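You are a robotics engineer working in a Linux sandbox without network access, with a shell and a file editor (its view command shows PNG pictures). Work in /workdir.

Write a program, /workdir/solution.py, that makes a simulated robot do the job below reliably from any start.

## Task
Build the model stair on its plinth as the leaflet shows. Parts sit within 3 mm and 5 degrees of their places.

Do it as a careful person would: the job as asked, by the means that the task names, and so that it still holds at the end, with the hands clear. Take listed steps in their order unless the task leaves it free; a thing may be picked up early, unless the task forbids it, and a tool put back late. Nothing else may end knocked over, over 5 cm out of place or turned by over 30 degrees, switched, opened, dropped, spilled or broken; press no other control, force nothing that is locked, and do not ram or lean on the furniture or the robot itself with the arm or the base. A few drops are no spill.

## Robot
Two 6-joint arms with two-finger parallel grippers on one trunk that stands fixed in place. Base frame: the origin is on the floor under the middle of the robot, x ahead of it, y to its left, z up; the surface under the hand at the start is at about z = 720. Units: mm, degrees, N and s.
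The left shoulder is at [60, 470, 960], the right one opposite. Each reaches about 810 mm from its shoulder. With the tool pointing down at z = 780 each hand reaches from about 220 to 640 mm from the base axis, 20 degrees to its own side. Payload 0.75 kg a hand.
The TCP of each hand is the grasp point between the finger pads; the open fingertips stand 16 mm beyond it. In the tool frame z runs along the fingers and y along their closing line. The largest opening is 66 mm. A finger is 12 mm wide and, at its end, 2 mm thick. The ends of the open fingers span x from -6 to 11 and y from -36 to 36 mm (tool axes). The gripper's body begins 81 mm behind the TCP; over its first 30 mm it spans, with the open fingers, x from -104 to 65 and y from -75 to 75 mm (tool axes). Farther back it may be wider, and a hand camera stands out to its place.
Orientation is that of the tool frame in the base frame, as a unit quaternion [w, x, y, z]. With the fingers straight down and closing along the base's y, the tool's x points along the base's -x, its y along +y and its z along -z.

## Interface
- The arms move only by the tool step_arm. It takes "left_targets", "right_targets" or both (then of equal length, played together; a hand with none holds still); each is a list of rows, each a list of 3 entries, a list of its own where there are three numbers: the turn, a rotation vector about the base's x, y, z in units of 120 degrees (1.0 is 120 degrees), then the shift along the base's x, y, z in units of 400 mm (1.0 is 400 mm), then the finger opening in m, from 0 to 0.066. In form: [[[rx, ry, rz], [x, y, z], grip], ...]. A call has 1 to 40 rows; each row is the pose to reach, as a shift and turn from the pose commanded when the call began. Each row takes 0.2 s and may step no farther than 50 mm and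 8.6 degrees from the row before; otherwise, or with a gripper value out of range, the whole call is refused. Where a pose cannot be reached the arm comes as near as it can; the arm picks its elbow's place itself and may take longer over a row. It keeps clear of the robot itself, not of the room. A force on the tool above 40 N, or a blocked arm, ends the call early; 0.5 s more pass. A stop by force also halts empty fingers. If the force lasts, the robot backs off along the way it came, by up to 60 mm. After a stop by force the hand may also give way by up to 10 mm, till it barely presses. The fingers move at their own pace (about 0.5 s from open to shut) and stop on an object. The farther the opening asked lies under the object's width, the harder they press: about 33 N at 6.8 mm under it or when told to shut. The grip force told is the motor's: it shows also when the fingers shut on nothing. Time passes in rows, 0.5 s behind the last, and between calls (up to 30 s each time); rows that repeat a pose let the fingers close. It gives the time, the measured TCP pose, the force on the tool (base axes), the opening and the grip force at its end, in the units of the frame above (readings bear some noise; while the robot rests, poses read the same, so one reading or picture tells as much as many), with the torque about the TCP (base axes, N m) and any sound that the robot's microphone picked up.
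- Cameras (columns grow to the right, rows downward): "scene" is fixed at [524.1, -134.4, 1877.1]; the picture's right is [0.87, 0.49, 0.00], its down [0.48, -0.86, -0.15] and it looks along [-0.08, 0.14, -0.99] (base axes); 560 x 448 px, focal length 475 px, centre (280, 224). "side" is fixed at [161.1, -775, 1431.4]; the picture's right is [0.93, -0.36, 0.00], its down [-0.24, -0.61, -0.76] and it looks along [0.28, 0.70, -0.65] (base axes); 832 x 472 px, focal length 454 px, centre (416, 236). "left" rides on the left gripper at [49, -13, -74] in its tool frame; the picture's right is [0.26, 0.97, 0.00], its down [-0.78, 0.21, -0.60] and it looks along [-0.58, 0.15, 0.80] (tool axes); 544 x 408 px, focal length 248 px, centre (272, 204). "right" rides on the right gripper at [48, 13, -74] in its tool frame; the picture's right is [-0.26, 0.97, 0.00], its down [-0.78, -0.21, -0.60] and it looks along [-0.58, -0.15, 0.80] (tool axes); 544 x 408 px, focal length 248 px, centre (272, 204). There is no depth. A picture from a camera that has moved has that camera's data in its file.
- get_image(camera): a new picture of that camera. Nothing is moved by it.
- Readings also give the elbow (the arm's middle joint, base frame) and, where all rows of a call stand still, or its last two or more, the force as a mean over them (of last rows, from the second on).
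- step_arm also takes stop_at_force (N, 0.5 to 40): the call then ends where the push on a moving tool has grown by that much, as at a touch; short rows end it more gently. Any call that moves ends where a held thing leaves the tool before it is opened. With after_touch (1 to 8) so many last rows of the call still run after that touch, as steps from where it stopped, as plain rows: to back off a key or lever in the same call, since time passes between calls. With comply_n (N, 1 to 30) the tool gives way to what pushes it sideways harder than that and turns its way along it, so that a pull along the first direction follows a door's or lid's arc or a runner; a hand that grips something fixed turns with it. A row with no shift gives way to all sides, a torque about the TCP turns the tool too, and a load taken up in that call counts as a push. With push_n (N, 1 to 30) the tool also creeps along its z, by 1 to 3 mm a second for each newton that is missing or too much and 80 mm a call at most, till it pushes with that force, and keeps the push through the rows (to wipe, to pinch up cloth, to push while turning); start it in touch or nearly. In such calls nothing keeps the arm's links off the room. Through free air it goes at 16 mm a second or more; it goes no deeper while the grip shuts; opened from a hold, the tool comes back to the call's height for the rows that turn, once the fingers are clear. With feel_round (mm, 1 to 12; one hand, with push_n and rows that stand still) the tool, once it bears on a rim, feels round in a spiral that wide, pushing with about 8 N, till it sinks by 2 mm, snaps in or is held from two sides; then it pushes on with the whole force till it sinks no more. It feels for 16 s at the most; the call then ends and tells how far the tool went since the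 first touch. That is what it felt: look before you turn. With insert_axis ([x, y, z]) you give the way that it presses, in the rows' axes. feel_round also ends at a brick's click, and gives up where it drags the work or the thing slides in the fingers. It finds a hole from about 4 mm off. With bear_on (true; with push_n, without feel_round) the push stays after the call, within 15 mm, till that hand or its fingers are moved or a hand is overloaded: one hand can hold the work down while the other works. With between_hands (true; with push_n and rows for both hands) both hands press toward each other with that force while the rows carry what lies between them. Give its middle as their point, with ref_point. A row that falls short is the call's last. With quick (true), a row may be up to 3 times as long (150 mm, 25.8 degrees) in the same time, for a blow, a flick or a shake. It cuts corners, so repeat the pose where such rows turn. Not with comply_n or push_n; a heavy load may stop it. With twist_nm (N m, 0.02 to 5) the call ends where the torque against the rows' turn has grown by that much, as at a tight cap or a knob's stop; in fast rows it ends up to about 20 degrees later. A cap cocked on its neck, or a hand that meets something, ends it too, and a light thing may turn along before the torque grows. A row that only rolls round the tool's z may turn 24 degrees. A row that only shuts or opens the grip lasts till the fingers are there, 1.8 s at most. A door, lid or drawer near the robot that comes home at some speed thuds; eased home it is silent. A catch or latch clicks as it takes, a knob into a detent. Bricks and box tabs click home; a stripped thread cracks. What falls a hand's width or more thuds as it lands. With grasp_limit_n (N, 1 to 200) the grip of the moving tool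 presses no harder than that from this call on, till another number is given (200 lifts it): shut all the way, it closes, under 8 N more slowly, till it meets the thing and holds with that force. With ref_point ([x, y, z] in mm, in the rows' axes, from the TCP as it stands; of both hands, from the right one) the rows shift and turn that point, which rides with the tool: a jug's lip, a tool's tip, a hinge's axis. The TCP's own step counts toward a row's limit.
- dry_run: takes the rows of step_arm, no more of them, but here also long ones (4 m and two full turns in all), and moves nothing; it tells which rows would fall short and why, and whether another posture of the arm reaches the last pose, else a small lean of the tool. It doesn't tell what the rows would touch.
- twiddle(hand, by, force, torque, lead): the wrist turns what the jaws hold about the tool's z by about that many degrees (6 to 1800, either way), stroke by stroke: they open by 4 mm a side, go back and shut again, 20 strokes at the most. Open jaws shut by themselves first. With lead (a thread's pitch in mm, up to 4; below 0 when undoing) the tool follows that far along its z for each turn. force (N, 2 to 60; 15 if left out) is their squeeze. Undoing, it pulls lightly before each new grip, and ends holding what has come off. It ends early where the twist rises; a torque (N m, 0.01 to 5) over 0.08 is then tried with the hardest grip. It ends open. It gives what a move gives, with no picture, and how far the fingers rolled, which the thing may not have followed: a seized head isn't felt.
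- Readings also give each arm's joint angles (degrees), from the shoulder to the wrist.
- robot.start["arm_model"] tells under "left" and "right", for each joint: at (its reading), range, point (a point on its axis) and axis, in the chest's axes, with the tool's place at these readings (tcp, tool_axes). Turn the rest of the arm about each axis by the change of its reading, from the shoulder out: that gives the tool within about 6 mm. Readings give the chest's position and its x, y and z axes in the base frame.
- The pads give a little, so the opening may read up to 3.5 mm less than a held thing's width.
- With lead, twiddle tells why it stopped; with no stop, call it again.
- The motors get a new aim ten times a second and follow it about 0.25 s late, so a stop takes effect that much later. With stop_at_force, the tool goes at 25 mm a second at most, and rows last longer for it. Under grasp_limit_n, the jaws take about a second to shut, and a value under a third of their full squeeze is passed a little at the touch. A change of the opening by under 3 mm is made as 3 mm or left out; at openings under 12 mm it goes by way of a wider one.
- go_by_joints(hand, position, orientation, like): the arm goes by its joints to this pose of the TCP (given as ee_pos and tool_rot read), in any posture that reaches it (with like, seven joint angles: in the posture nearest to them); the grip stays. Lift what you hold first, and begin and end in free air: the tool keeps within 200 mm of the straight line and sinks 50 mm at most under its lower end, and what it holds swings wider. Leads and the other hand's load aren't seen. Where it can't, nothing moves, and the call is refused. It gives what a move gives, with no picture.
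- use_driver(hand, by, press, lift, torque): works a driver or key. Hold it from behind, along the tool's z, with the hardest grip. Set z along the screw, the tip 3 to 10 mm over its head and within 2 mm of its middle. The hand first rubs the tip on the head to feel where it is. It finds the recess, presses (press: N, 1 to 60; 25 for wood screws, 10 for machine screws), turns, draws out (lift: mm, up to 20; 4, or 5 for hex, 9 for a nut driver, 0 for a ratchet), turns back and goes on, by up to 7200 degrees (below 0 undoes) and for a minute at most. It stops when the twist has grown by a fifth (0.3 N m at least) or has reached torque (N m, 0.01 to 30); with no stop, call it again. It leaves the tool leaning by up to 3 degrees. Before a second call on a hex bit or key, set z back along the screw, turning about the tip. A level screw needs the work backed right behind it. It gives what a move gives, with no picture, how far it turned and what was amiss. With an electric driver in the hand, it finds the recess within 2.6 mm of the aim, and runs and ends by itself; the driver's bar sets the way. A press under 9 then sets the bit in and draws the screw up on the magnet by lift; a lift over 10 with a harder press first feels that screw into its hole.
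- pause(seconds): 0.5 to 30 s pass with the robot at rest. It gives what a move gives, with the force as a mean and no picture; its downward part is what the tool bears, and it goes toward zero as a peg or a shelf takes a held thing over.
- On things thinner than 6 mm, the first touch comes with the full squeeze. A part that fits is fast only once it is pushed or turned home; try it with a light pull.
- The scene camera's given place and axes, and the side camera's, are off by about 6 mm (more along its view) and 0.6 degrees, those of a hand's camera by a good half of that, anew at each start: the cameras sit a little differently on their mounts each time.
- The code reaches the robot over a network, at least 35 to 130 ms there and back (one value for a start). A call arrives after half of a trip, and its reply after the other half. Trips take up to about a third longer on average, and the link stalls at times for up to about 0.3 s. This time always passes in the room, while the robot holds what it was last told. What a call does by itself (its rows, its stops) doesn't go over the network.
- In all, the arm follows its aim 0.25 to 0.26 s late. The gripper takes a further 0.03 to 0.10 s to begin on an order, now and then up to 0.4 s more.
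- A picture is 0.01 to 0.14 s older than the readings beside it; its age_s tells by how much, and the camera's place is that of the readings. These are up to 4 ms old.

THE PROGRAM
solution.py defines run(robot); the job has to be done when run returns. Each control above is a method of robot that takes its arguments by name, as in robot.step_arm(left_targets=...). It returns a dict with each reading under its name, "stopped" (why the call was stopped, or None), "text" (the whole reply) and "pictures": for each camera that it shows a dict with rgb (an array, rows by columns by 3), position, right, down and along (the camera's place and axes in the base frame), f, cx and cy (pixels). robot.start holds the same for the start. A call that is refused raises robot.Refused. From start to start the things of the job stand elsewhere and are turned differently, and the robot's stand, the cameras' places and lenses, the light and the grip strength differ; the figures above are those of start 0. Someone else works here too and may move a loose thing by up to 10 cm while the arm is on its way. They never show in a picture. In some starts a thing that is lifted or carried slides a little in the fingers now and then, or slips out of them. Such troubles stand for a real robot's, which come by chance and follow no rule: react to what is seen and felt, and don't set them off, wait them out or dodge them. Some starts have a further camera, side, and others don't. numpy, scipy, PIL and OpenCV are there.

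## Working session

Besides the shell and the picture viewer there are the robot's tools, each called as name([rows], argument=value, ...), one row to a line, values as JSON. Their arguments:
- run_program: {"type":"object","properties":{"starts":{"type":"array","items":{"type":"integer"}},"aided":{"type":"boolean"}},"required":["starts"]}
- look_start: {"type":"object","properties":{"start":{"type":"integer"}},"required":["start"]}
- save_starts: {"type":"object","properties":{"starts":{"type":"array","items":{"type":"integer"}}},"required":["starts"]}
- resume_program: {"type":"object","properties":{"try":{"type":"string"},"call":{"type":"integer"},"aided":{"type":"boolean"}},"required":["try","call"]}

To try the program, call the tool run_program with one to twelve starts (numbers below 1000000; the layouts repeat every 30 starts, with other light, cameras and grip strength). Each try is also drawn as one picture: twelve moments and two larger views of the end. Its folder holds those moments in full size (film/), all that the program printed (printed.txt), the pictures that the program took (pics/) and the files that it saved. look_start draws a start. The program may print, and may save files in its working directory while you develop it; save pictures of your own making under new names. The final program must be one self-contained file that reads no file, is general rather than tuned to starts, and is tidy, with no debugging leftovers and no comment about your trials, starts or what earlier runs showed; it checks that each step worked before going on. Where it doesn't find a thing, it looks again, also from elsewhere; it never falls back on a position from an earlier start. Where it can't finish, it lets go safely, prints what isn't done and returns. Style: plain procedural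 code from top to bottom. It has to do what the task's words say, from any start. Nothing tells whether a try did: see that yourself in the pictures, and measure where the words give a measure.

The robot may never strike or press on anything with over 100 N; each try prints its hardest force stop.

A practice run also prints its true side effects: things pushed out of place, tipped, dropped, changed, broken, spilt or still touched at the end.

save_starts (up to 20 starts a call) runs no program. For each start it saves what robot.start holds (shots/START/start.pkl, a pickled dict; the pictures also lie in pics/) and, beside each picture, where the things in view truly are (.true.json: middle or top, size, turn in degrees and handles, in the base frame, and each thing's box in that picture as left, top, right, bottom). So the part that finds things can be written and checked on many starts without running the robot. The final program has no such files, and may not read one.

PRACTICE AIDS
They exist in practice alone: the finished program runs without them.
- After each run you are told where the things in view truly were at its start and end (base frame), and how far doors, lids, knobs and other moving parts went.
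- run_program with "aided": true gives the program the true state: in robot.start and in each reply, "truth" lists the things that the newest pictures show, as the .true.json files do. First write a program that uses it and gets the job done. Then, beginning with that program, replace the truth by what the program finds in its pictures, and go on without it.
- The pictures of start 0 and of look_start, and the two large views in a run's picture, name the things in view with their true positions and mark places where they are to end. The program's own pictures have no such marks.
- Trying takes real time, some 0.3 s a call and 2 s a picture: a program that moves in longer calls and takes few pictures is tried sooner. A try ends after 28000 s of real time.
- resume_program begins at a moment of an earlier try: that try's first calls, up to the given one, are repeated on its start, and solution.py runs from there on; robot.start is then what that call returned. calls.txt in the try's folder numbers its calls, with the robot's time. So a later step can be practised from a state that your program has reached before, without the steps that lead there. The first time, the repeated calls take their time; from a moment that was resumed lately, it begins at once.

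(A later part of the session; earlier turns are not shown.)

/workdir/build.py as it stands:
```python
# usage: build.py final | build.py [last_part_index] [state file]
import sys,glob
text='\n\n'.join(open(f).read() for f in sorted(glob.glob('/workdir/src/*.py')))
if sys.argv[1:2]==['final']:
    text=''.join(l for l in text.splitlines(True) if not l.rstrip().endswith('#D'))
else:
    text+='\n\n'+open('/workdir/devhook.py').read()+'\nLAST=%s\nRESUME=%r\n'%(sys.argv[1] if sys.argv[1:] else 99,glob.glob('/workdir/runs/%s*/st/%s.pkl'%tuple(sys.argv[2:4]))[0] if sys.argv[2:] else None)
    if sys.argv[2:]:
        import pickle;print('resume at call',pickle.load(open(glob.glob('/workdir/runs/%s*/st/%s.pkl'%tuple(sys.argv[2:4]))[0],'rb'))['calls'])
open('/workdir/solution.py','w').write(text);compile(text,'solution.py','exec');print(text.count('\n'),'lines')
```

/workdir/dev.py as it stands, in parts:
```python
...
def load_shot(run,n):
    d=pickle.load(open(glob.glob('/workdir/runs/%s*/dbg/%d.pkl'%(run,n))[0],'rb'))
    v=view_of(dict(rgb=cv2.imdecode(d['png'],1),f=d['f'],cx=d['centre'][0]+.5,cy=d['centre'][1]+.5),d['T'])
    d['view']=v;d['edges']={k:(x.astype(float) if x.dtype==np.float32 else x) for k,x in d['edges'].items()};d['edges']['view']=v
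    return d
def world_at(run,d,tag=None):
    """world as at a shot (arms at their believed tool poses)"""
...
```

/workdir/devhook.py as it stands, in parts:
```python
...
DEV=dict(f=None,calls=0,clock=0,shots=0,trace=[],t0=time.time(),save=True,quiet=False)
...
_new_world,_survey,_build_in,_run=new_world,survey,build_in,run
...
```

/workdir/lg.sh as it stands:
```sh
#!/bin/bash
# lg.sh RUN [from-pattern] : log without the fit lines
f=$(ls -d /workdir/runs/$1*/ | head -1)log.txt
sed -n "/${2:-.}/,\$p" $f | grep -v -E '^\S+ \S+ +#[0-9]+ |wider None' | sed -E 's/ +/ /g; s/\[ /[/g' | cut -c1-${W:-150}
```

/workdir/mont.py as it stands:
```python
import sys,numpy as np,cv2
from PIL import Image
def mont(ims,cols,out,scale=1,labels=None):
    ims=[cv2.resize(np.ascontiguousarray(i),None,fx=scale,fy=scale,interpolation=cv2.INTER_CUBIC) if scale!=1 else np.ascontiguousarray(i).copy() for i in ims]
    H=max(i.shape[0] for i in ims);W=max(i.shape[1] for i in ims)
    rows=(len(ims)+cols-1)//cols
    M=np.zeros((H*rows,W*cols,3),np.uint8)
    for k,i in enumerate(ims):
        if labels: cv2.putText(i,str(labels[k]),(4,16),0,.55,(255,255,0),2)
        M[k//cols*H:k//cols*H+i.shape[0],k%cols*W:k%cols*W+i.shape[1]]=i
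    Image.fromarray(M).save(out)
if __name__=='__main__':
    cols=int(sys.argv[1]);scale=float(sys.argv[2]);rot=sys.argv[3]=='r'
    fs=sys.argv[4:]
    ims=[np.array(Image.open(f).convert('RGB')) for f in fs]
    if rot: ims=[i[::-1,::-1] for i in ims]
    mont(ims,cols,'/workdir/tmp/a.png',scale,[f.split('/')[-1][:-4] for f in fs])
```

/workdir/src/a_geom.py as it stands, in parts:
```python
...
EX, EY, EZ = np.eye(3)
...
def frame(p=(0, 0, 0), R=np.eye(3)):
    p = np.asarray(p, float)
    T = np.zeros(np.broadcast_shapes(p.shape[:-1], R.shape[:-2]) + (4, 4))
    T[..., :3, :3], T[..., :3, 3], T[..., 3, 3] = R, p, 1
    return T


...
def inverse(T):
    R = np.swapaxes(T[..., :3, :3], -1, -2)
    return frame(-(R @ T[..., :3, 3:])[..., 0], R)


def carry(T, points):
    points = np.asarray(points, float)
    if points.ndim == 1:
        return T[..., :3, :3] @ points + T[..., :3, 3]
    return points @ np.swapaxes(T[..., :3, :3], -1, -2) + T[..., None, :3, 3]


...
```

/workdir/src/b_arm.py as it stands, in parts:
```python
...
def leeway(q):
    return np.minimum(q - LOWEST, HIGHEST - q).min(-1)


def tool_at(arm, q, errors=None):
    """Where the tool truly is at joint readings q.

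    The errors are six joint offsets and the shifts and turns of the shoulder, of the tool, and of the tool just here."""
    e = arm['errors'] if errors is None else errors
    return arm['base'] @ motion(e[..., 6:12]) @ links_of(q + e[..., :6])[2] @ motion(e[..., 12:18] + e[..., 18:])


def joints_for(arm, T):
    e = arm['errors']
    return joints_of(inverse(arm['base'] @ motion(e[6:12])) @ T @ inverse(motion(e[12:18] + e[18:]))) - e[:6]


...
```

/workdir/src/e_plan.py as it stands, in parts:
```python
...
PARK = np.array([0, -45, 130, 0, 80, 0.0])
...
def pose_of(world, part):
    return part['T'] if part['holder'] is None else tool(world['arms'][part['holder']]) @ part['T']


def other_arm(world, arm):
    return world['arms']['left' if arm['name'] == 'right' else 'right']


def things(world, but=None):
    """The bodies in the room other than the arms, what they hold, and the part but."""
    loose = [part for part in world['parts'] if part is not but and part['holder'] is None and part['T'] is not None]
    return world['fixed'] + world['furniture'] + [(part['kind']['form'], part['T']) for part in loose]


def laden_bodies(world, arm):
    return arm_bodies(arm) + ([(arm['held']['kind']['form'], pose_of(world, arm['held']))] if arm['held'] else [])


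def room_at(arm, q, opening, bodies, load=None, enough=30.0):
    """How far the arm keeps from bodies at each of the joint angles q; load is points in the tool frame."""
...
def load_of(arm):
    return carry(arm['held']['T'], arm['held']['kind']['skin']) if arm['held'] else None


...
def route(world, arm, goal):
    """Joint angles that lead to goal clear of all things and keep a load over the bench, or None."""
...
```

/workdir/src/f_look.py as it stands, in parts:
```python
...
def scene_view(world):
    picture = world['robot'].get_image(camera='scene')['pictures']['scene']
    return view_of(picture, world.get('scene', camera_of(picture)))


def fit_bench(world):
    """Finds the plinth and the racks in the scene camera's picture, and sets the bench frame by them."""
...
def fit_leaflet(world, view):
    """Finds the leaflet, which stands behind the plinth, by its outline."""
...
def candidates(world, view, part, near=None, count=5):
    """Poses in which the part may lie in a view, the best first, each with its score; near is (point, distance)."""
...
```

```bash
cd /workdir; ls runs | tail -30; ls runs/020*/st runs/023*/st runs/024*/st; cat tmp/off.py; du -sh runs; df -h /workdir | tail -1
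```

```text
002_start1
004_start0
005_start6
006_start21
007_start19
007_start29
008_start0
009_start0
010_start0
011_start0
012_start0
013_start0
014_start0
015_start0
016_start0
017_start0
018_start0
019_start0
019_start33
019_start64
020_start0
021_start0
022_start0
023_start0
024_start0
runs/020_start0/st:
bored_string.pkl
plain_string.pkl
riser_1.pkl
riser_2.pkl
riser_3.pkl
riser_4.pkl
tread_1.pkl

runs/023_start0/st:
handrail.pkl
short_post.pkl
spindle_1.pkl
spindle_2.pkl
spindle_3.pkl
spindle_4.pkl
tall_post.pkl
tread_1.pkl
tread_2.pkl
tread_3.pkl
tread_4.pkl

runs/024_start0/st:
handrail.pkl
lower_cap.pkl
import sys;sys.path.insert(0,'/workdir')
from dev import *
import json
DXY={}
for ks,d in (((0,1,9,26),(0,0)),((2,11,13,28),(-50,-100)),((3,),(100,-50)),((4,10),(50,-100)),((5,15),(-50,-150)),((6,19,21,24,29),(-50,50)),((7,),(0,-150)),((8,12,25),(50,-50)),((14,18),(50,0)),((16,23),(0,-100)),((17,),(-50,0)),((20,27),(-50,-50)),((22,),(0,-50))):
    for k in ks: DXY[k]=d
PARTS=parts_list()
def truth(k):
    d={}
    for f in glob.glob(f'shots/{k}/pics/*.true.json'):
        for t in json.load(open(f))['things']: d[(t['name'],tuple(t['centre']))]=t
    return list(d.values())
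def world_of(k):
    s=pickle.load(open(f'shots/{k}/start.pkl','rb'));dx,dy=DXY[k]
    base=frame((-515-dx,-49-dy,-720))
    w=dict(base=base,arms={n:new_arm(s,n,base) for n in SHOULDERS},parts=[dict(p) for p in PARTS],fixed=[(f,np.eye(4)) for f in [PLINTH]+RACKS],furniture=[(BENCH_TOP,np.eye(4)),(STAND,base),(LEAFLET,frame((160,220,0)))])
    for a in w['arms'].values(): a['q']=PARK.copy()
    tr=truth(k)
    T=lambda t,z:base@frame(np.r_[t['centre'][:2],z])@spin(EZ,t['yaw']+90)
    for p,t in zip(w['parts'][6:10],sorted([t for t in tr if t['name']=='tread'],key=lambda t:t['centre'][1])): p['T']=T(t,732)
    for i,p in enumerate(w['parts'][6:10]):
        if p['T'] is None: p['T']=frame((-163,141+83*i,12))
    r=[t for t in tr if t['name']=='handrail'];w['parts'][16]['T']=T(r[0],720) if r else frame((-160,-60,0))
    w['parts'][17]['T']=frame((-212,-254,0))@spin(EZ,22);w['parts'][18]['T']=frame((-235,-469,0))
    return w
def desc(g): return 'at %s dir %s cl %s'%(carry(g,[PAD,0,13]).round(0),g[:3,2].round(1),g[:3,1].round(0))
if __name__=='__main__':
  print([(p['name'],len(p['kind']['grasps'])) for p in PARTS])
  for k in map(int,sys.argv[1:]):
    w=world_of(k);line=[];t0=time.time();V=len(sys.argv)<4
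    for p in w['parts']:
        t=time.time();c,cost=plan(w,p)
        if c is None: line.append('NONE:'+p['name'])
        else:
            a,g,wd,_=c[-1];pc,way=place_costs(w,a,p,p['kind']['turns']@g,np.full(len(p['kind']['turns']),wd))
            if V: print(p['name'],'%.1fs'%(time.time()-t),' -> '.join(h[0]['name'][0]+' '+desc(h[1]) for h in c),'end %.1f way %d'%(pc.min(),way[pc.argmin()]))
            line.append(''.join(h[0]['name'][0] for h in c)+'%.0f'%(cost-5*len(c)+5))
        p['T']=p['place']
    print(k,DXY[k],' '.join(line),'%.0fs'%(time.time()-t0),flush=True)
def why(w,arm,part,poses,slack,top=8,sel=None):
    kind=part['kind'];grasps,widths=kind['grasps'],kind['widths']
    if sel is not None: grasps,widths=grasps[sel],widths[sel]
    held=poses[-1]@grasps
    frames=[held]+[held@frame(-b*EZ) for b in BACK_OFF[::-1]]+[p@grasps for p in poses[:-1]]
    q=joints_for(arm,np.array(frames));free=leeway(q).min(0);ok=np.flatnonzero((free>-3)&(np.abs(q-q[0]).max((0,2))<45))
    print(part['name'],arm['name'],'reach ok',len(ok))
    if not len(ok): return
    B=things(w,part)
    r=np.array([room_at(arm,q[k,ok],opening_for(widths[ok],slack) if k<4 else widths[ok]+2,B,enough=8.) for k in range(len(q))])
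    for i in np.argsort(-r.min(0))[:top]:
        k=r[:,i].argmin();qq=q[k,ok[i]][None];op=opening_for(widths[ok[i]],slack) if k<4 else widths[ok[i]]+2
        rb=[room_at(arm,qq,op,[b],enough=8.)[0] for b in B];fr=room(carry(tool_at(arm,qq),finger_points(op)),0,B,8.)[0]
        print('  ',desc(grasps[ok[i]]),'camup' if held[ok[i]][2,0]>0 else 'camdn','free %.0f'%free[ok[i]],r[:,i].round(1),'body',np.argmin(rb),'fing %.1f'%fr)
914M	runs
/dev/vda        252G  2.9G   79G   4% /
```

```bash
cd /workdir; ls shots | tr '\n' ' '; cat > tmp/surv.py <<'E'
import sys;sys.path.insert(0,'/workdir')
from dev import *
import json
DEV['quiet']=True
def truth(k):
    d={}
    for f in glob.glob(f'shots/{k}/pics/*.true.json'):
        for t in json.load(open(f))['things']: d[(t['name'],tuple(t['centre']))]=t
    return list(d.values())
class R:
    def __init__(s,st): s.start=st
    def get_image(s,camera): return s.start
def world_of(k):
    s=pickle.load(open(f'shots/{k}/start.pkl','rb'))
    w=_new_world(R(s));ok=fit_bench(w);view=scene_view(w);fit_leaflet(w,view)
    out=[]
    for part in w['parts']:
        if part['T'] is None:
            found=candidates(w,view,part,count=3)
            part['T']=found[0][1] if found and found[0][0]>0.15 else None
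            out.append('%s %.2f %s'%(part['name'][:7],found[0][0],carry(inverse(w['base']),found[0][1][:3,3]).round(0)) if found else part['name']+' none')
    for a in w['arms'].values(): a['q']=PARK.copy()
    return w,ok,out
if __name__=='__main__':
  for k in map(int,sys.argv[1:]):
    t=time.time();w,ok,out=world_of(k);print(k,ok,inverse(w['base'])[:3,3].round(),'%.0fs'%(time.time()-t),'; '.join(out))
    print('    ',[(t['name'],t['centre']) for t in truth(k) if t['name'] in('tread','handrail') or 'cap' in t['name']])
E
OMP_NUM_THREADS=1 python3 tmp/surv.py 0 3 13
```

```text
0 1 10 11 12 13 14 15 16 17 18 19 2 20 21 22 23 24 25 26 27 28 29 3 4 5 6 7 8 9 Traceback (most recent call last):
  File "/workdir/tmp/surv.py", line 26, in <module>
    t=time.time();w,ok,out=world_of(k);print(k,ok,inverse(w['base'])[:3,3].round(),'%.0fs'%(time.time()-t),'; '.join(out))
                           ~~~~~~~~^^^
  File "/workdir/tmp/surv.py", line 15, in world_of
    w=_new_world(R(s));ok=fit_bench(w);view=scene_view(w);fit_leaflet(w,view)
      ^^^^^^^^^^
NameError: name '_new_world' is not defined. Did you mean: 'new_world'?
```

```bash
cd /workdir; sed -i 's/^from dev import \*/from dev import *\nfrom dev import _new_world/' tmp/surv.py; OMP_NUM_THREADS=1 python3 tmp/surv.py 0 3 13
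```

```text
0 True [509.  54. 724.] 6s tread 1 0.62 [330. 446. 736.]; tread 2 0.54 [337. 368. 736.]; tread 3 0.47 [345. 193. 736.]; tread 4 0.01 [336.  80. 728.]; handrai 0.37 [354. -23. 724.]; lower c 0.45 [ 274. -428.  724.]; upper c 0.32 [ 299. -202.  724.]
     [('tread', [340.0, 444.0, 732.0]), ('tread', [345.0, 366.0, 732.0]), ('tread', [350.0, 278.0, 732.0]), ('tread', [352.0, 190.0, 732.0]), ('handrail', [357.0, -18.0, 728.0])]
3 True [625.   0. 720.] 7s tread 1 0.63 [467. 394. 732.]; tread 2 0.58 [478. 138. 732.]; tread 3 0.55 [460. 303. 732.]; tread 4 0.38 [451. 217. 732.]; handrai 0.40 [537. -46. 720.]; lower c 0.45 [ 459. -131.  720.]; upper c 0.39 [ 418. -286.  720.]
     [('tread', [454.0, 394.0, 732.0]), ('tread', [448.0, 302.0, 732.0]), ('tread', [439.0, 216.0, 732.0]), ('tread', [467.0, 137.0, 732.0]), ('handrail', [528.0, -53.0, 728.0])]
13 True [465. -39. 720.] 7s tread 1 0.18 [281. 134. 731.]; tread 2 0.09 [295. 341. 731.]; tread 3 0.05 [328. 336. 731.]; tread 4 0.02 [347. 326. 730.]; handrai 0.45 [ 253. -268.  720.]; lower c 0.43 [335. 361. 728.]; upper c 0.60 [257. -97. 720.]
     [('tread', [291.0, 334.0, 732.0]), ('tread', [294.0, 259.0, 732.0]), ('tread', [309.0, 175.0, 732.0]), ('tread', [313.0, 92.0, 732.0]), ('handrail', [255.0, -286.0, 728.0])]
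```

```bash
cd /workdir; python3 build.py; nproc; free -m
```

```text
1799 lines
2
               total        used        free      shared  buff/cache   available
Mem:            3984         346        3508          13         353        3637
Swap:              0           0           0
```

run_program(starts=[0,3])

```text
start 0: the program ran to its end; ended at 1279 s after 626 calls; force stops 0; side effects: stair spindle0 is still touched; picture: runs/025_start0/film.png
truly, at the start (base frame, mm): plain string middle [515.0, -260.0, 790.0], turned -90.0 degrees; bored string middle [575.0, -260.0, 790.0], turned -90.0 degrees; riser middle [515.0, 372.0, 739.0], turned -90.0 degrees; tread middle [340.0, 444.0, 732.0], turned -86.0 degrees; spindle middle [405.0, -185.0, 786.0], turned -90.0 degrees; riser middle [515.0, 334.0, 739.0], turned -90.0 degrees; tread middle [345.0, 366.0, 732.0], turned -84.0 degrees; spindle middle [405.0, -225.0, 786.0], turned -90.0 degrees; riser middle [515.0, 296.0, 739.0], turned -90.0 degrees; tread middle [350.0, 278.0, 732.0], turned -103.0 degrees; spindle middle [405.0, -265.0, 786.0], turned -90.0 degrees; riser middle [515.0, 258.0, 739.0], turned -90.0 degrees; tread middle [352.0, 190.0, 732.0], turned -90.0 degrees; spindle middle [405.0, -305.0, 786.0], turned -90.0 degrees; handrail middle [357.0, -18.0, 728.0], turned -74.0 degrees; short newel post middle [357.0, -380.0, 804.0], turned -90.0 degrees
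truly, at the end (base frame, mm): plain string middle [473.0, 49.0, 796.0], turned -90.0 degrees; bored string middle [557.0, 49.0, 796.0], turned -90.0 degrees; riser middle [515.0, -1.0, 839.0], turned -90.0 degrees; tread middle [515.0, -14.0, 858.0], turned -91.0 degrees; spindle middle [256.0, 475.0, 1033.0], turned 98.0 degrees; riser middle [515.0, 43.0, 809.0], turned -90.0 degrees; tread middle [515.0, 117.0, 768.0], turned -90.0 degrees; spindle middle [405.0, -225.0, 786.0], turned -90.0 degrees; riser middle [515.0, 87.0, 779.0], turned -91.0 degrees; tread middle [515.0, 73.0, 798.0], turned -90.0 degrees; spindle middle [405.0, -265.0, 786.0], turned -90.0 degrees; riser middle [515.0, 131.0, 749.0], turned -90.0 degrees; tread middle [515.0, 30.0, 828.0], turned -90.0 degrees; spindle middle [405.0, -305.0, 786.0], turned -90.0 degrees; handrail middle [357.0, -18.0, 728.0], turned -74.0 degrees; short newel post middle [557.0, 158.0, 804.0], turned -90.0 degrees
Not done: spindle 1, spindle 2, spindle 3, spindle 4, handrail, lower cap, upper cap

start 3: the program ran to its end; ended at 1585 s after 892 calls; force stops 1, the hardest at 40 N; side effects: none; picture: runs/025_start3/film.png
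truly, at the start (base frame, mm): plain string middle [615.0, -310.0, 790.0], turned -90.0 degrees; bored string middle [675.0, -310.0, 790.0], turned -90.0 degrees; riser middle [615.0, 322.0, 739.0], turned -90.0 degrees; tread middle [454.0, 394.0, 732.0], turned -85.0 degrees; spindle middle [505.0, -235.0, 786.0], turned -90.0 degrees; riser middle [615.0, 284.0, 739.0], turned -90.0 degrees; tread middle [448.0, 302.0, 732.0], turned -86.0 degrees; spindle middle [505.0, -275.0, 786.0], turned -90.0 degrees; riser middle [615.0, 246.0, 739.0], turned -90.0 degrees; tread middle [439.0, 216.0, 732.0], turned -93.0 degrees; spindle middle [505.0, -315.0, 786.0], turned -90.0 degrees; riser middle [615.0, 208.0, 739.0], turned -90.0 degrees; tread middle [467.0, 137.0, 732.0], turned -90.0 degrees; spindle middle [505.0, -355.0, 786.0], turned -90.0 degrees; handrail middle [528.0, -53.0, 728.0], turned -89.0 degrees; short newel post middle [457.0, -430.0, 804.0], turned -90.0 degrees
truly, at the end (base frame, mm): plain string middle [573.0, -1.0, 796.0], turned -90.0 degrees; bored string middle [657.0, -1.0, 796.0], turned -90.0 degrees; riser middle [615.0, 322.0, 739.0], turned -90.0 degrees; tread middle [454.0, 394.0, 732.0], turned -85.0 degrees; spindle middle [505.0, -235.0, 786.0], turned -90.0 degrees; riser middle [415.0, -166.0, 735.0], turned -148.0 degrees; tread middle [448.0, 302.0, 732.0], turned -86.0 degrees; spindle middle [505.0, -275.0, 786.0], turned -90.0 degrees; riser middle [615.0, 37.0, 779.0], turned -89.0 degrees; tread middle [439.0, 216.0, 732.0], turned -93.0 degrees; spindle middle [505.0, -315.0, 786.0], turned -90.0 degrees; riser middle [615.0, 81.0, 749.0], turned -89.0 degrees; tread middle [467.0, 137.0, 732.0], turned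 -90.0 degrees; spindle middle [505.0, -355.0, 786.0], turned -90.0 degrees; handrail middle [436.0, 20.0, 728.0], turned -61.0 degrees; short newel post middle [457.0, -430.0, 804.0], turned -90.0 degrees
Not done: riser 3, riser 4, tread 1, tread 2, tread 3, tread 4, short post, tall post, spindle 1, spindle 2, spindle 3, spindle 4, handrail, lower cap, upper cap
```

```bash
cd /workdir; W=170 ./lg.sh 025_start0 | grep -v -E "travel|posts|seen|wider|closed|STATE|  at | lower " | head -150
```

```text
[0 0|1] mount left [-2.16 2.65 4.13 -0.19 0.01 0.53] 0.87
[1 2|1] aim set left [-51.47 14.06 84.03 0.05 82.89 -51.36] [0.04 0.35 -0.12 -0.05 0.25 0.05]
[2 6|3] mount right [-0.57 0.51 1.85 -0.32 0.06 0.31] 0.85
[3 7|3] aim set right [51.9 15.61 77.57 -0.07 87.65 51.67] [-0.01 0.27 -0.01 0.04 0.06 -0.01]
[6 11|7] survey tread 1 [0.52 0.43 0.38 0.09] (array([-169.55, 316.25, 11.82]), array([0. , 0.03, 6.25]))
[6 11|8] survey tread 2 [0.56 0.56 0.42 0.34] (array([-175.19, 394.57, 11.8 ]), array([0.01, -0.05, 3.9 ]))
[6 11|9] survey tread 3 [0.5 0.5 0.47 0.35] (array([-165.32, 228.9 , 11.83]), array([-0.02, 0.03, -13.31]))
[6 11|9] survey tread 4 [0.49 0.32 0.31 0.18] (array([-163.05, 140.9 , 11.81]), array([-0.02, 0.01, -0.05]))
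[6 11|11] survey handrail [0.44 0.43 0.4 0.34] (array([-156.06, -75.01, -0.04]), array([-0.16, -0.09, -163.73]))
[6 11|12] survey upper cap [0.33 0.26 0.21 0.14] (array([-213.34, -254.27, 0.02]), array([-0.01, 0. , 103.72]))
[15 47|25] calibrated left 4 [-0.18 0.02 -0.25 2.81 -0.05 0.79 -11.84 -2.63 3.51 0.02 0.03 -0.06 -0.57 -0.12 0.29 -0.21 -0.1 0.01 0.02 0.06 -0.04 -0.03 0.01 -0. ]
[24 74|37] calibrated right 4 [0.45 0.04 0.08 -0.08 -1.01 0.81 -3.92 -0.35 4.27 -0.03 -0.07 0.15 -0.35 0.07 -0.2 -0.08 -0.05 0.01 -0.06 -0.01 0.06 0.02 -0.02 0.01]
[25 81|40] PLAN plain string 0 0 2.04 right at [0. -56. 109.] dir [0. 0.3 -0.9] cl [-1. 0. 0.]
[37 102|49] in hand 0.74 [-0.51 0.05 0.59 -0.3 -0.09 0.18] 13.3
[37 102|50] PLAN plain string 0.12 0 0.02 right at [0. -56. 109.] dir [0. 0.3 -0.9] cl [-1. -0. -0.]
[41 121|63] at 0.83 [1.64 10.61 33.34 -0.41 0.1 -0.42]
[44 125|66] at 0.85 [-1.61 1.02 18.48 -0.29 0.17 0.13]
[59 142|78] PUT plain string 0.88 [0.08 0.36 0.35 0.1 -0.05 0.07]
[59 142|79] PLAN bored string 0 0 7.73 right at [0. -55. 109.] dir [0. 0.6 -0.8] cl [1. 0. 0.] -> left at [0. -16. 79.] dir [0. -0.8 -0.6] cl [-1. 0. -0.]
[71 173|90] in hand 0.64 [0.18 0.1 0.52 0.39 -0.11 -0.17] 13.5
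[71 173|91] PLAN bored string 0.12 0 6.81 right at [-0. -56. 110.] dir [0. 0.6 -0.8] cl [1. -0. 0.] -> left at [0. -16. 79.] dir [0. -0.8 -0.6] cl [-1. 0. -0.]
[86 206|111] in hand 0.64 [-0.74 0.04 0.06 0.11 0.07 0.07] 13.5
[86 206|112] PLAN bored string 0.25 0 0.58 left at [0. -16. 80.] dir [-0. -0.8 -0.6] cl [-1. 0. 0.]
[92 226|126] at 0.81 [0.03 11.48 38.32 0.26 -0.05 0.25]
[95 230|128] at 0.85 [0.46 1.52 23.65 0.2 -0.05 0.07]
[107 243|137] PUT bored string 0.91 [-0.4 0.15 0.15 0.07 -0.06 0.13]
[107 243|139] PLAN riser 1 0 0 0.02 left at [0. 0. 7.] dir [0.2 0. -1. ] cl [-0. 1. 0.]
[119 270|149] in hand 0.75 [-0.21 -0.03 0.57 -0.39 -0.99 -0.24] 4.8
[119 270|150] PLAN riser 1 0.12 0 0.02 left at [-0. 0. 8.] dir [0.2 -0. -1. ] cl [0. 1. -0.]
[123 283|159] at 0.74 [0.83 2.56 52.67 -0.03 -0.33 -0.12]
[126 286|161] at 0.76 [1.22 0.44 40.36 -0.05 -0.13 0.22]
[147 307|178] PUT riser 1 1.0 [0.27 0.1 -0.46 -0.04 -0.01 0.12]
[147 307|180] PLAN riser 2 0 0 0.02 left at [0. 0. 7.] dir [0.2 0. -1. ] cl [-0. 1. 0.]
[163 339|193] in hand 0.75 [-0.58 -0.03 -0.61 0.12 -0.94 0.07] 4.8
[163 339|194] PLAN riser 2 0.12 0 0.02 left at [-0. 0. 6.] dir [0.2 0. -1. ] cl [-0. 1. 0.]
[167 351|201] at 0.74 [-1.16 3.04 55.09 0.38 -0.03 -0.11]
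[170 354|203] at 0.79 [0.32 0.05 37.74 0.04 0.05 0.08]
[191 376|220] PUT riser 2 0.92 [0.12 -0.27 -0.28 -0.19 -0.03 -0.1 ]
[191 376|222] PLAN riser 3 0 0 0.21 left at [0. 0. 7.] dir [0.3 0. -0.9] cl [0. 1. 0.]
[202 397|231] in hand 0.66 [-0.43 -0.06 0.26 -0.65 -0.35 -0.19] 4.8
[202 397|232] PLAN riser 3 0.12 0 0.11 left at [-0. 0. 7.] dir [0.3 -0. -0.9] cl [0. 1. -0.]
[206 408|239] at 0.64 [1.32 3.48 44.64 -0.53 -1.23 -1.19]
[209 412|242] at 0.72 [0.87 -0.65 41.01 -0.25 0.09 0.05]
[230 433|261] PUT riser 3 0.99 [0.1 -0.3 -0.4 -0. -0.1 0.03]
[230 433|262] PLAN riser 4 0 0 1.99 left at [15. 0. 7.] dir [0.6 0. -0.8] cl [0. -1. 0.]
[243 463|274] in hand 0.57 [-0.28 0.05 0.48 0.52 0.39 0.02] 4.8
[243 463|275] PLAN riser 4 0.12 0 0.02 left at [15. 0. 8.] dir [0.6 -0. -0.8] cl [-0. -1. 0.]
[247 475|282] at 0.73 [0.99 4.06 55.9 0.28 0.34 -0.26]
[250 478|285] at 0.77 [1.42 1.67 38.21 0.51 0.12 0.25]
[271 499|302] PUT riser 4 1.02 [0.32 -0.31 -0.45 1.08 -0.04 0.24]
[275 517|316] inspect tread 1 [0.53 0.53 0.53 0.52 0.18 0.16] [-0.43 0.19 6.33] [-169.9 316.8 11.22]
[275 517|318] PLAN tread 1 0 0 15.81 left at [-57. 1. -0.] dir [-0. 0. -1.] cl [0. 1. 0.] -> right at [21. -0. 3.] dir [-0.2 0. 1. ] cl [0. 1. 0.] -> left at [-57. 1. -0.
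[286 540|327] in hand 0.75 [-1.4 -0.21 -0.01 0.11 -0.55 -0.5 ] 49.3
[286 540|329] PLAN tread 1 0.12 0 14.85 left at [-59. 1. -0.] dir [-0. 0. -1.] cl [0. 1. 0.] -> right at [-3. -0. 1.] dir [-0.9 0. 0.3] cl [0. 1. 0.] -> left at [-57. 1. 
[301 573|347] in hand 0.75 [-1.45 -0.02 -0.2 0. 0.37 -0.01] 52.0
[301 573|349] PLAN tread 1 0.25 0 9.19 right at [-3. -0. 2.] dir [-0.9 0. 0.3] cl [-0. 1. -0.] -> left at [-57. 1. -0.] dir [0.3 0. -0.9] cl [0. 1. 0.]
[316 605|366] in hand 0.81 [-1.32 -0.31 -0.53 0.27 0.07 0.03] 49.3
[316 605|368] PLAN tread 1 0.38 0 0.7 left at [-58. 1. -1.] dir [0.3 0. -0.9] cl [-0. 1. 0.]
[322 628|381] at 0.71 [-0.74 11.88 37.65 -0.84 0.33 0.14]
[325 631|384] at 0.78 [-1.43 4.71 12.83 0.16 0.21 -0.03]
[328 634|387] at 0.75 [-0.52 -0.37 15.96 0.09 0.32 0.04]
[340 647|397] PUT tread 1 0.79 [0.18 -0.34 -0.04 -0.51 -0.04 -0.18]
[343 664|409] inspect tread 2 [0.52 0.51 0.17 0.17 0.17 0.04] [-0.39 0.46 -12.94] [-165.72 229.44 11.02]
[343 664|411] PLAN tread 2 0 0 15.62 left at [-57. 1. -0.] dir [-0. 0. -1.] cl [0. 1. 0.] -> right at [21. -0. 3.] dir [-0.5 0. 0.9] cl [0. -1. 0.] -> left at [-57. 1. -0
[353 684|419] in hand 0.75 [-1.16 -0.34 0.76 0.36 -0.51 0.25] 49.3
[353 684|421] PLAN tread 2 0.12 0 14.61 left at [-59. 1. 0.] dir [-0. 0. -1.] cl [-0. 1. 0.] -> right at [21. -0. 3.] dir [-0.2 0. 1. ] cl [0. 1. 0.] -> left at [-57. 1. 
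[368 717|438] in hand 0.67 [-0.72 -0.04 0.85 0.04 -0.34 0.42] 52.0
[368 717|440] PLAN tread 2 0.25 0 8.99 right at [22. -0. 2.] dir [-0.2 0. 1. ] cl [0. 1. 0.] -> left at [-57. 1. -0.] dir [0.3 0. -0.9] cl [0. 1. 0.]
[383 757|462] in hand 0.68 [-0.74 -0.33 1.13 0.44 0.01 0.08] 49.3
[383 757|464] PLAN tread 2 0.38 0 0.72 left at [-58. 1. 0.] dir [0.3 0. -0.9] cl [-0. 1. 0.]
[389 782|478] at 0.75 [-0.23 11.29 36.18 -0.83 -0.11 0.58]
[392 785|481] at 0.77 [2.4 4.89 13.78 0.07 -0.12 0.09]
[395 788|484] at 0.75 [-0.74 0.55 17.47 0.39 -0.06 -0.06]
[407 801|495] PUT tread 2 0.76 [0.54 -0.07 0.14 -0.36 0.04 -0. ]
[410 813|504] inspect tread 3 [0.69 0.69 0.69 0.22 0.22 0.04] [-0.95 -0.13 -0.18] [-163.1 141.31 11.32]
[410 813|505] PLAN tread 3 0 0 9.89 left at [57. 1. -0.] dir [-0. 0. -1.] cl [-0. -1. 0.] -> right at [-57. 1. -0.] dir [0.9 0. -0.5] cl [-0. -1. -0.]
[423 842|517] in hand 0.71 [-1.81 0.02 -0.43 0.4 -0.07 0.52] 49.3
[423 842|518] PLAN tread 3 0.12 0 8.86 left at [59. 1. -1.] dir [0. -0. -1.] cl [0. -1. 0.] -> right at [-57. 1. -0.] dir [0.9 0. -0.5] cl [-0. -1. -0.]
[438 872|536] in hand 0.87 [-1.96 0.27 1.15 0.23 -0.19 -0.11] 49.3
[438 872|537] PLAN tread 3 0.25 0 1.04 right at [-57. 1. 2.] dir [0.9 -0. -0.5] cl [-0. -1. 0.]
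[445 903|556] at 0.71 [2.4 12.42 37.7 0.97 -0.14 0.02]
[448 906|559] at 0.74 [0.41 5.47 13.64 0.09 -0.15 -0.07]
[451 909|561] at 0.73 [0.01 0.21 17.13 0.02 -0.15 -0.23]
[464 925|574] PUT tread 3 0.77 [-0.01 0.56 0.02 0.58 -0.21 -0.22]
[467 937|581] inspect tread 4 [0.48 0.48 0.16 0.15 0.07 0.07] [-0.85 0.31 4.49] [-175.35 395.21 11.36]
[467 937|582] PLAN tread 4 0 0 14.15 left at [57. 1. -0.] dir [-0.6 0. -0.8] cl [0. 1. 0.] -> right at [-57. 1. -0.] dir [0.6 0. -0.8] cl [-0. -1. -0.]
[478 959|591] in hand 0.8 [-0.08 -0.19 1.19 -0.01 0.47 0.07] 49.3
[478 959|592] PLAN tread 4 0.12 0 12.75 left at [58. 1. 1.] dir [-0.6 -0. -0.8] cl [-0. 1. 0.] -> right at [-57. 1. -0.] dir [0.6 0. -0.8] cl [-0. -1. -0.]
[496 995|611] in hand 0.84 [-0.76 0.23 0.32 -0.36 0.27 0.27] 49.3
[496 995|612] PLAN tread 4 0.25 0 5.35 right at [-57. 1. 0.] dir [0.6 0. -0.8] cl [0. -1. -0.]
[502 1010|625] at 0.75 [1.04 13.11 36.92 1.6 0.67 0.25]
[505 1014|628] at 0.78 [0.63 4.21 13.13 0.27 0.09 -0.2 ]
[508 1016|630] at 0.76 [-0.84 0.87 18.01 0.06 0. 0.08]
[517 1027|639] PUT tread 4 0.75 [-0.08 -0.02 0.33 0.65 -0.07 -0.95]
[517 1027|640] PLAN short post 0 0 6.8 right at [0. 2. 13.] dir [0. 0.8 -0.6] cl [1. 0. 0.] -> left at [0. -2. 64.] dir [0. -0.9 -0.5] cl [-1. -0. 0.]
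[529 1057|651] in hand 0.66 [0.52 0.18 0.03 0.12 -0.29 0.52] 18.8
[529 1057|652] PLAN short post 0.12 0 6.02 right at [-0. 1. 12.] dir [0. 0.8 -0.6] cl [1. 0. 0.] -> left at [0. -2. 64.] dir [0. -0.8 -0.6] cl [-1. 0. -0.]
[545 1094|672] in hand 0.77 [-0.84 0.02 0.59 0.02 -0.59 0.2 ] 18.8
[545 1094|673] PLAN short post 0.25 0 0.02 left at [0. -2. 65.] dir [-0. -0.8 -0.6] cl [-1. -0. 0.]
[552 1122|690] at 0.6 [0.43 1.21 42.3 0.25 -0.12 -0.03]
[555 1125|693] at 0.61 [-0.68 0.45 26.5 0.04 0.31 0.06]
[573 1144|710] PUT short post 0.63 [0. -0.34 -1.13 0.13 -0.18 -0.05]
[573 1144|711] PLAN tall post 0 0 0.19 right at [2. 0. 64.] dir [0.8 0. -0.6] cl [0. -1. 0.]
[588 1180|725] in hand 0.73 [-0.15 0.07 -0.36 0.12 0.08 -0.09] 19.2
[588 1180|725] PLAN tall post 0.12 0 0.02 right at [2. 0. 64.] dir [0.8 -0. -0.6] cl [-0. -1. 0.]
[593 1193|734] at 0.75 [-0.44 1.36 42.49 0.11 0.04 0.73]
[596 1196|737] at 0.75 [1.68 -0.3 25.29 -0.38 -0.05 0.28]
[613 1217|751] PUT tall post 0.8 [-0.11 0.16 -0.07 0.04 0.07 0.66]
[613 1217|753] PLAN spindle 1 0 0 2.15 left at [1. -1. 58.] dir [0.7 -0.6 -0.5] cl [-1. -1. -0.]
[625 1251|766] in hand 0.51 [-0.65 0.07 0.64 -0.15 -0.09 -0.26] 9.2
[625 1251|767] PLAN spindle 1 0.12 0 0.02 left at [1. -0. 58.] dir [0.7 -0.6 -0.5] cl [-1. -1. -0.]
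[625 1251|773] PLAN spindle 1 1.12 0 0.02 left at [1. 0. 58.] dir [0.9 0. -0.5] cl [0. -1. -0.]
[625 1251|779] PLAN spindle 1 2.12 0 0.02 left at [1. 0. 58.] dir [0.9 0. -0.5] cl [0. -1. -0.]
[625 1251|784] PLAN spindle 1 3.12 0 0.02 left at [1. 0. 58.] dir [0.9 0. -0.5] cl [0. -1. -0.]
[625 1251|784] SET DOWN spindle 1 None
[625 1251|785] PLAN spindle 1 6.12 0 0.02 left at [1. 0. 58.] dir [0.9 0. -0.5] cl [0. -1. -0.]
[625 1251|785] SET DOWN spindle 1 None
[625 1251|785] SET DOWN spindle 1 None
[625 1251|785] SET DOWN spindle 1 None
[625 1251|785] SET DOWN spindle 1 None
[626 1279|797] FINISHED ['spindle 1', 'spindle 2', 'spindle 3', 'spindle 4', 'handrail', 'lower cap', 'upper cap']
```

```bash
cd /workdir; W=200 ./lg.sh 025_start0 "STATE spindle 1" | head -30; echo; W=170 ./lg.sh 025_start3 | grep -v -E "travel|posts|seen|wider|closed|STATE| at [01]| lower " | cut -c1-170
```

```text
[613 1217|751] STATE spindle 1 call 613
[613 1217|753] PLAN spindle 1 0 0 2.15 left at [1. -1. 58.] dir [0.7 -0.6 -0.5] cl [-1. -1. -0.]
[613 1217|753] travel right [0. -45. 130. 0. 80. 0.] 2
[615 1229|757] travel left [-70. 54. 68. 83. 27. 77.] 2
[618 1240|761] wider spindle 1 0.69 0.68 [-0.18 -0.2 0.12 -0.16 0.26 0. ]
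[622 1247|763] seen spindle 1 [-0.3 -0.22 0.04 -0.07 0.15 -0. ]
[623 1248|764] closed 9.4 for 10.0 tool moved [-0.36 0.03 0.91 0.04 -0.09 -0.02]
[625 1251|766] wider spindle 1 0.51 0.5 [0.02 -0.04 0.09 -0.68 0.03 -0.01]
[625 1251|766] wider spindle 1 0.51 0.51 [0.17 -0.26 -0.08 -0.79 0. -0.01]
[625 1251|766] in hand 0.51 [-0.65 0.07 0.64 -0.15 -0.09 -0.26] 9.2
[625 1251|767] PLAN spindle 1 0.12 0 0.02 left at [1. -0. 58.] dir [0.7 -0.6 -0.5] cl [-1. -1. -0.]
[625 1251|770] travel left [-47. 38. 90. 83. 41. 66.] None
[625 1251|772] travel left [-47. 38. 90. 83. 41. 66.] None
[625 1251|773] PLAN spindle 1 1.12 0 0.02 left at [1. 0. 58.] dir [0.9 0. -0.5] cl [0. -1. -0.]
[625 1251|776] travel left [-47. 38. 90. 83. 41. 66.] None
[625 1251|778] travel left [-47. 38. 90. 83. 41. 66.] None
[625 1251|779] PLAN spindle 1 2.12 0 0.02 left at [1. 0. 58.] dir [0.9 0. -0.5] cl [0. -1. -0.]
[625 1251|781] travel left [-47. 38. 90. 83. 41. 66.] None
[625 1251|783] travel left [-47. 38. 90. 83. 41. 66.] None
[625 1251|784] PLAN spindle 1 3.12 0 0.02 left at [1. 0. 58.] dir [0.9 0. -0.5] cl [0. -1. -0.]
[625 1251|784] SET DOWN spindle 1 None
[625 1251|785] PLAN spindle 1 6.12 0 0.02 left at [1. 0. 58.] dir [0.9 0. -0.5] cl [0. -1. -0.]
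[625 1251|785] SET DOWN spindle 1 None
[625 1251|785] SET DOWN spindle 1 None
[625 1251|785] SET DOWN spindle 1 None
[625 1251|785] SET DOWN spindle 1 None
[625 1251|785] travel left [0. -45. 130. 0. 80. 0.] 2
[626 1279|797] FINISHED ['spindle 1', 'spindle 2', 'spindle 3', 'spindle 4', 'handrail', 'lower cap', 'upper cap']

[0 0|1] mount left [2.42 -0.19 -5.25 0.12 0.05 0.09] 0.89
[1 2|1] aim set left [-54.05 25.91 65.98 0.17 89.12 -53.71] [0.06 0.19 0.24 -0.12 -0.19 0.06]
[2 6|3] mount right [1.79 -0.69 -4.08 -0.05 -0.08 0.08] 0.92
[3 7|3] aim set right [51.26 12.26 80.83 -0.24 87.76 51.05] [0.01 0.36 0.05 0.05 0.07 0. ]
[6 11|7] survey tread 1 [0.56 0.56 0.45 0.36] (array([-160.8 , 393.24, 11.58]), array([0.03, -0.13, 3.59]))
[6 11|8] survey tread 2 [0.57 0.57 0.53 0.36] (array([-147.52, 136.49, 11.77]), array([-0.01, -0. , 0.38]))
[6 11|8] survey tread 3 [0.55 0.4 0.37 0.34] (array([-167.03, 301.91, 11.85]), array([0. , -0.06, 3.69]))
[6 11|9] survey tread 4 [0.5 0.41 0.34 0.33] (array([-175.81, 216.16, 11.69]), array([-0.02, -0.01, -2.75]))
[6 11|10] survey handrail [0.4 0.37 0.31 0.27] (array([-87.63, -47.07, -0.07]), array([-0.05, 0.17, 1.38]))
[6 11|11] survey upper cap [0.4 0.25 0.23 0.22] (array([-205.75, -287.42, 0.06]), array([-0.04, 0.01, -90.93]))
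[16 54|26] calibrated left 4 [0.16 -0.37 -0.17 -1.74 1.6 0.52 17.25 5.79 -0.47 -0.14 0.3 0.06 -0.15 -0.83 0.22 0.05 -0.16 0.01 -0.04 -0.06 0.01 0.01 -0. -0.01]
[26 93|41] calibrated right 4 [-0.95 0.11 -0.45 3. 1.18 -0.77 8.88 2.38 -0.79 0.23 0. -0.32 -0.19 -0.47 0.17 -0.02 -0.08 -0.01 0.02 -0.05 -0.15 -0.01 -0.01 0.03]
[30 108|49] inspect handrail [0.64 0.64 0.57 0.47 0.43 0.4 ] [-0.65 -0.34 0.93] [-87.88 -46.02 1.53]
[30 108|49] EARLY handrail 0 inf left at [0. -108. 7.] dir [0. 1. 0.] cl [1. 0. 0.]
[32 114|54] inspect handrail [0.71 0.62 0.62 0.52 0.51 0.49] [-0.34 -0.19 1.17] [-87.27 -45.87 0.69]
[32 114|55] EARLY handrail 1.5 inf left at [0. -108. 7.] dir [0. 1. 0.] cl [1. 0. 0.]
[34 120|60] inspect handrail [0.69 0.69 0.62 0.5 0.49 0.41] [-0.38 -0.12 1.18] [-87.33 -46.14 0.73]
[34 120|60] EARLY handrail 3 16.3 left at [0. 105. 6.] dir [0. -0.2 -1. ] cl [-1. 0. -0.]
[51 155|74] in hand 0.79 [-0.5 -0.02 2.99 0.06 0.7 -0.01] 14.7
[51 155|74] SET DOWN handrail (array([-182.68, 26.88, 0. ]), array([0. , 0. , 28.88]))
[56 168|79] PLAN plain string 0 0 8.6 right at [0. -73. 109.] dir [0. 0.8 -0.6] cl [1. 0. 0.]
[69 193|89] in hand 0.85 [-0.57 0.06 1.32 0.05 0.08 0.08] 13.1
[69 193|89] PLAN plain string 0.12 0 5.23 right at [-0. -74. 111.] dir [0. 0.8 -0.6] cl [1. 0. 0.]
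[92 229|114] PUT plain string 0.91 [-0.09 0.3 0.21 0.08 -0.12 0.02]
[92 229|114] PLAN bored string 0 0 24.27 right at [0. -66. 117.] dir [0.3 0. -0.9] cl [0. 1. 0.] -> left at [0. -26. 15.] dir [0. -0.6 0.8] cl [-1. -0. -0.] -> right at [
[106 258|126] in hand 0.67 [-0.39 0.07 -0.53 0.12 -1.74 -0.04] 43.2
[106 258|126] PLAN bored string 0.12 0 22.37 right at [-0. -66. 116.] dir [0.3 0. -0.9] cl [-0. 1. 0.] -> left at [0. -25. 15.] dir [0. -0.5 0.9] cl [-1. -0. -0.] -> righ
[120 290|143] in hand 0.9 [1.96 0.05 1.26 -0.48 0.12 0.56] 13.1
[120 290|143] PLAN bored string 0.25 0 16.46 left at [0. -27. 13.] dir [0. -0.5 0.9] cl [-1. 0. 0.] -> right at [0. -66. 117.] dir [0.9 0. -0.5] cl [-0. -1. -0.]
[134 317|158] in hand 0.83 [-0.73 -0.01 0.43 0.11 -0.11 0.41] 43.2
[134 317|158] PLAN bored string 0.38 0 6.2 right at [-0. -66. 118.] dir [0.9 -0. -0.5] cl [0. -1. 0.]
[155 357|186] PUT bored string 0.85 [-0.11 0.08 0.09 -0.07 -0.13 0. ]
[155 357|186] PLAN riser 1 0 0 2.46 left at [1. 0. 7.] dir [0.6 0. -0.8] cl [-0. -1. -0.]
[171 394|200] in hand 0.75 [0.4 -0.04 0.23 0.35 0.81 -0.2 ] 4.8
[171 394|201] PLAN riser 1 0.12 0 2.46 left at [0. -0. 7.] dir [0.6 -0. -0.8] cl [-0. -1. 0.]
[223 470|248] PLAN riser 1 1.12 0 2.45 left at [-0. -0. 3.] dir [0.6 -0. -0.8] cl [-0. -1. 0.]
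[262 524|286] STOPPED left stopped in row 6 (left hand): the force on the tool passed its limit at 40 N (the readings are from after the stop); the commanded pose is now 
[263 525|287] aim set left [-42.09 67.06 40.17 27.65 49.81 126.67] [-0.09 0. 0.1 0.45 -0.03 -0.59]
[264 528|289] PLAN riser 1 2.12 0 2.46 left at [2. -1. 2.] dir [0.5 -0. -0.9] cl [-0. -1. -0.]
[299 581|320] PLAN riser 1 3.12 0 15.97 left at [2. -1. 1.] dir [0.5 -0. -0.9] cl [-0. -1. -0.] -> right at [-29. -0. -7.] dir [-0.8 -0. 0.6] cl [-0. 1. -0.] -> left at [
[299 581|320] SET DOWN riser 1 (array([-191.92, -45.84, 15. ]), array([0. , 0. , -63.91]))
[308 617|338] inspect riser 1 [0.89 0.88 0.87 0.87 0.87 0.85] [-8.71 6.78 115.44] [-197.75 -40.22 9.8 ]
[308 617|339] PLAN riser 1 4.12 0 7.68 left at [13. 0. 10.] dir [-0.6 0. -0.8] cl [-0. -1. 0.]
[316 654|353] inspect riser 1 [0.34 0.33 0.31 0.31 0.21 0.19] [-1.36 1.84 -63.59] [-184.92 -43.9 2.88]
[316 654|354] PLAN riser 1 5.12 0 3.72 left at [-14. 0. 7.] dir [0.5 0. -0.9] cl [0. 1. 0.]
[331 687|366] in hand 0.95 [-2.53 0.33 -1.45 -0.55 2.18 -0.37] 4.8
[331 687|367] PLAN riser 1 5.25 0 3.21 left at [-15. -0. 5.] dir [0.5 -0. -0.8] cl [0. 1. -0.]
[364 731|398] PUT riser 1 1.01 [0.1 0.34 -0.39 -0.26 -0.14 -0.2 ]
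[364 731|398] PLAN riser 2 0 0 8.64 left at [-13. 0. 10.] dir [0.8 0. -0.6] cl [0. 1. 0.]
[378 756|408] in hand 0.61 [-0.17 0.06 0.45 -0.43 0.28 0.25] 4.8
[378 756|408] PLAN riser 2 0.12 0 4.99 left at [-14. -0. 11.] dir [0.8 -0. -0.6] cl [0. 1. -0.]
[406 789|433] PUT riser 2 1.01 [-0.01 0.1 -0.27 0.36 -0.04 0.17]
[406 789|434] PLAN riser 3 0 3 23.95 left at [-14. -0. 7.] dir [0.3 0. -0.9] cl [0. -1. 0.] -> right at [13. 0. 11.] dir [-0.9 0. -0.5] cl [-0. -1. 0.]
[421 821|447] in hand 0.71 [0.86 -0.06 -1.81 0.76 0.53 -0.16] 4.8
[421 821|447] PLAN riser 3 0.12 3 23.5 left at [-14. -0. 5.] dir [0.3 -0. -0.9] cl [-0. -1. 0.] -> right at [13. 0. 11.] dir [-0.9 -0. -0.5] cl [0. -1. 0.]
[440 861|469] in hand 0.73 [-2.19 -0. -0.98 -0. -0.32 -0.23] 4.8
[440 861|470] PLAN riser 3 0.25 3 20.56 right at [13. -0. 8.] dir [-0.9 0. -0.5] cl [-0. -1. 0.]
[487 933|513] PLAN riser 3 1.25 3 20.92 right at [-13. 0. 8.] dir [0.9 0. -0.5] cl [-0. 1. 0.]
[555 1023|580] PLAN riser 3 2.25 3 21.14 right at [-13. 0. 8.] dir [0.9 0. -0.5] cl [-0. 1. 0.]
[601 1090|628] PLAN riser 3 3.25 3 21.71 right at [-13. 0. 8.] dir [0.9 0. -0.5] cl [-0. 1. 0.]
[601 1090|628] SET DOWN riser 3 (array([-192.25, -198.54, 15. ]), array([0. , 0. , -37.83]))
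[610 1114|641] inspect riser 3 [0.72 0.68 0.67 0.56 0.51 0.04] [-24.66 24.49 -40.38] [-175.18 -230. -0.14]
[610 1114|642] PLAN riser 3 4.25 3 20.78 right at [-13. -0. 11.] dir [0.9 0. -0.5] cl [-0. 1. 0.]
[628 1146|655] inspect riser 3 [0.78 0.73 0.68 0.61 0.6 0.58] [85.36 -33.76 -26.86] [-200.25 -208.31 0.62]
[628 1146|656] PLAN riser 3 5.25 3 37.8 right at [30. 2. 0.] dir [-0.2 -1. 0. ] cl [0. 0. 1.] -> left at [14. 0. -7.] dir [0.5 0. 0.9] cl [0. 1. 0.] -> right at [-13. -0.
[641 1170|665] in hand 0.81 [-4.17 -0.37 1.39 -0.57 -4.37 0.91] 28.5
[641 1170|666] PLAN riser 3 5.38 3 30.31 right at [35. 3. 0.] dir [-0.1 -1. -0. ] cl [0. -0. 1.] -> left at [-13. 0. 7.] dir [0.6 0. -0.8] cl [0. 1. 0.] -> right at [13. 
[655 1202|683] in hand 0.69 [-0.25 -0.01 -0.4 -0.26 -0.28 -0.03] 4.8
[655 1202|683] PLAN riser 3 5.5 3 24.18 left at [-13. 0. 7.] dir [0.6 -0. -0.8] cl [0. 1. -0.] -> right at [13. 0. 11.] dir [-0.9 -0. -0.5] cl [0. -1. 0.]
[672 1244|707] in hand 0.83 [-0.09 -0.06 -0.2 -0.01 -0.03 -0.13] 4.8
[672 1244|707] PLAN riser 3 5.62 1.5 15.84 right at [13. -0. 10.] dir [-0.9 0. -0.5] cl [-0. -1. 0.]
[724 1323|756] PLAN riser 3 6.62 3 18.65 right at [-12. 0. 10.] dir [0.9 0. -0.5] cl [-0. 1. 0.]
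[724 1323|756] SET DOWN riser 3 (array([-191.25, -193.53, 15. ]), array([0. , 0. , -49.8]))
[733 1351|770] inspect riser 3 [0.88 0.88 0.86 0.83 0.74 0.33] [-0.34 -2.2 -49.44] [-184.43 -193.93 10.86]
[733 1351|771] PLAN riser 3 7.62 3 29.15 right at [-13. -0. 11.] dir [0.9 0. -0.5] cl [-0. 1. 0.]
[745 1374|780] in hand 0.61 [-0.79 -1.55 0.5 -1.17 -0.22 0.84] 4.8
[745 1374|780] PLAN riser 3 7.75 3 17.36 right at [-14. 2. 10.] dir [0.9 -0. -0.5] cl [0. 1. -0.]
[793 1443|825] PLAN riser 3 8.75 3 18.99 right at [-11. 1. 10.] dir [0.9 0. -0.5] cl [-0. 1. 0.]
[885 1560|912] SET DOWN riser 3 (array([-201.25, -165.33, 15. ]), array([0. , 0. , -59.58]))
[892 1585|923] FINISHED ['riser 3', 'riser 4', 'tread 1', 'tread 2', 'tread 3', 'tread 4', 'short post', 'tall post', 'spindle 1', 'spindle 2', 'spindle 3', 'spindle 4', 
```

```bash
cd /workdir; cat > tmp/r1.py <<'E'
import sys;sys.path.insert(0,'/workdir')
from dev import *
import os
run='025_start0'
n=max(int(f[:-4]) for f in os.listdir(glob.glob('runs/%s*/dbg'%run)[0]))
d=load_shot(run,n);w=world_at(run,d,'spindle_1')
arm=w['arms']['left'];part=arm['held'];print(part['name'],pose_of(w,part)[:3,3],arm['q'])
goal=np.array([-47,38,90,83,41,66.])
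bodies,load=things(w)+laden_bodies(w,other_arm(w,arm)),load_of(arm)
ends=np.array([arm['q'],goal]);print(room_at(arm,ends,arm['width'],bodies,load))
for i,b in enumerate(bodies):
    r=room_at(arm,ends,arm['width'],[b],load)
    if r.min()<29: print(i,r,b[1][:3,3])
for up in (10,20,35,50,80,150):
    q=joints_for(arm,frame(up*EZ)@tool_at(arm,ends));print(up,leeway(q),room_at(arm,q,arm['width'],bodies,load))
print(route(w,arm,goal))
E
OMP_NUM_THREADS=1 python3 tmp/r1.py
```

```text
spindle 1 [-109.09 -231.89   56.23] [-68.11  61.15  50.92  63.44  27.58 100.46]
[12.52 11.2 ]
4 [12.52 30.  ] [0. 0. 0.]
10 [30.  27.9] [42.  0. 12.]
11 [30.   28.55] [ 0.  81.9 29. ]
15 [30.  19.9] [ 0.  68.1 48. ]
16 [30.   22.94] [ 0.  24.1 78. ]
19 [30.  11.2] [ 42. 109.  22.]
10 [ 5.92 29.16] [22.52 12.47]
20 [ 6.95 30.28] [30.   14.14]
35 [ 8.4  31.55] [30.  18.2]
50 [ 9.74 31.93] [30.   18.33]
80 [12.07 32.99] [30.   20.94]
150 [15.23 37.03] [30. 30.]
[[-63.73  32.47  71.18  70.63  41.14  96.43]
 [-45.04  28.61  86.39  76.11  36.2   70.26]
 [-47.    38.    90.    83.    41.    66.  ]]
```

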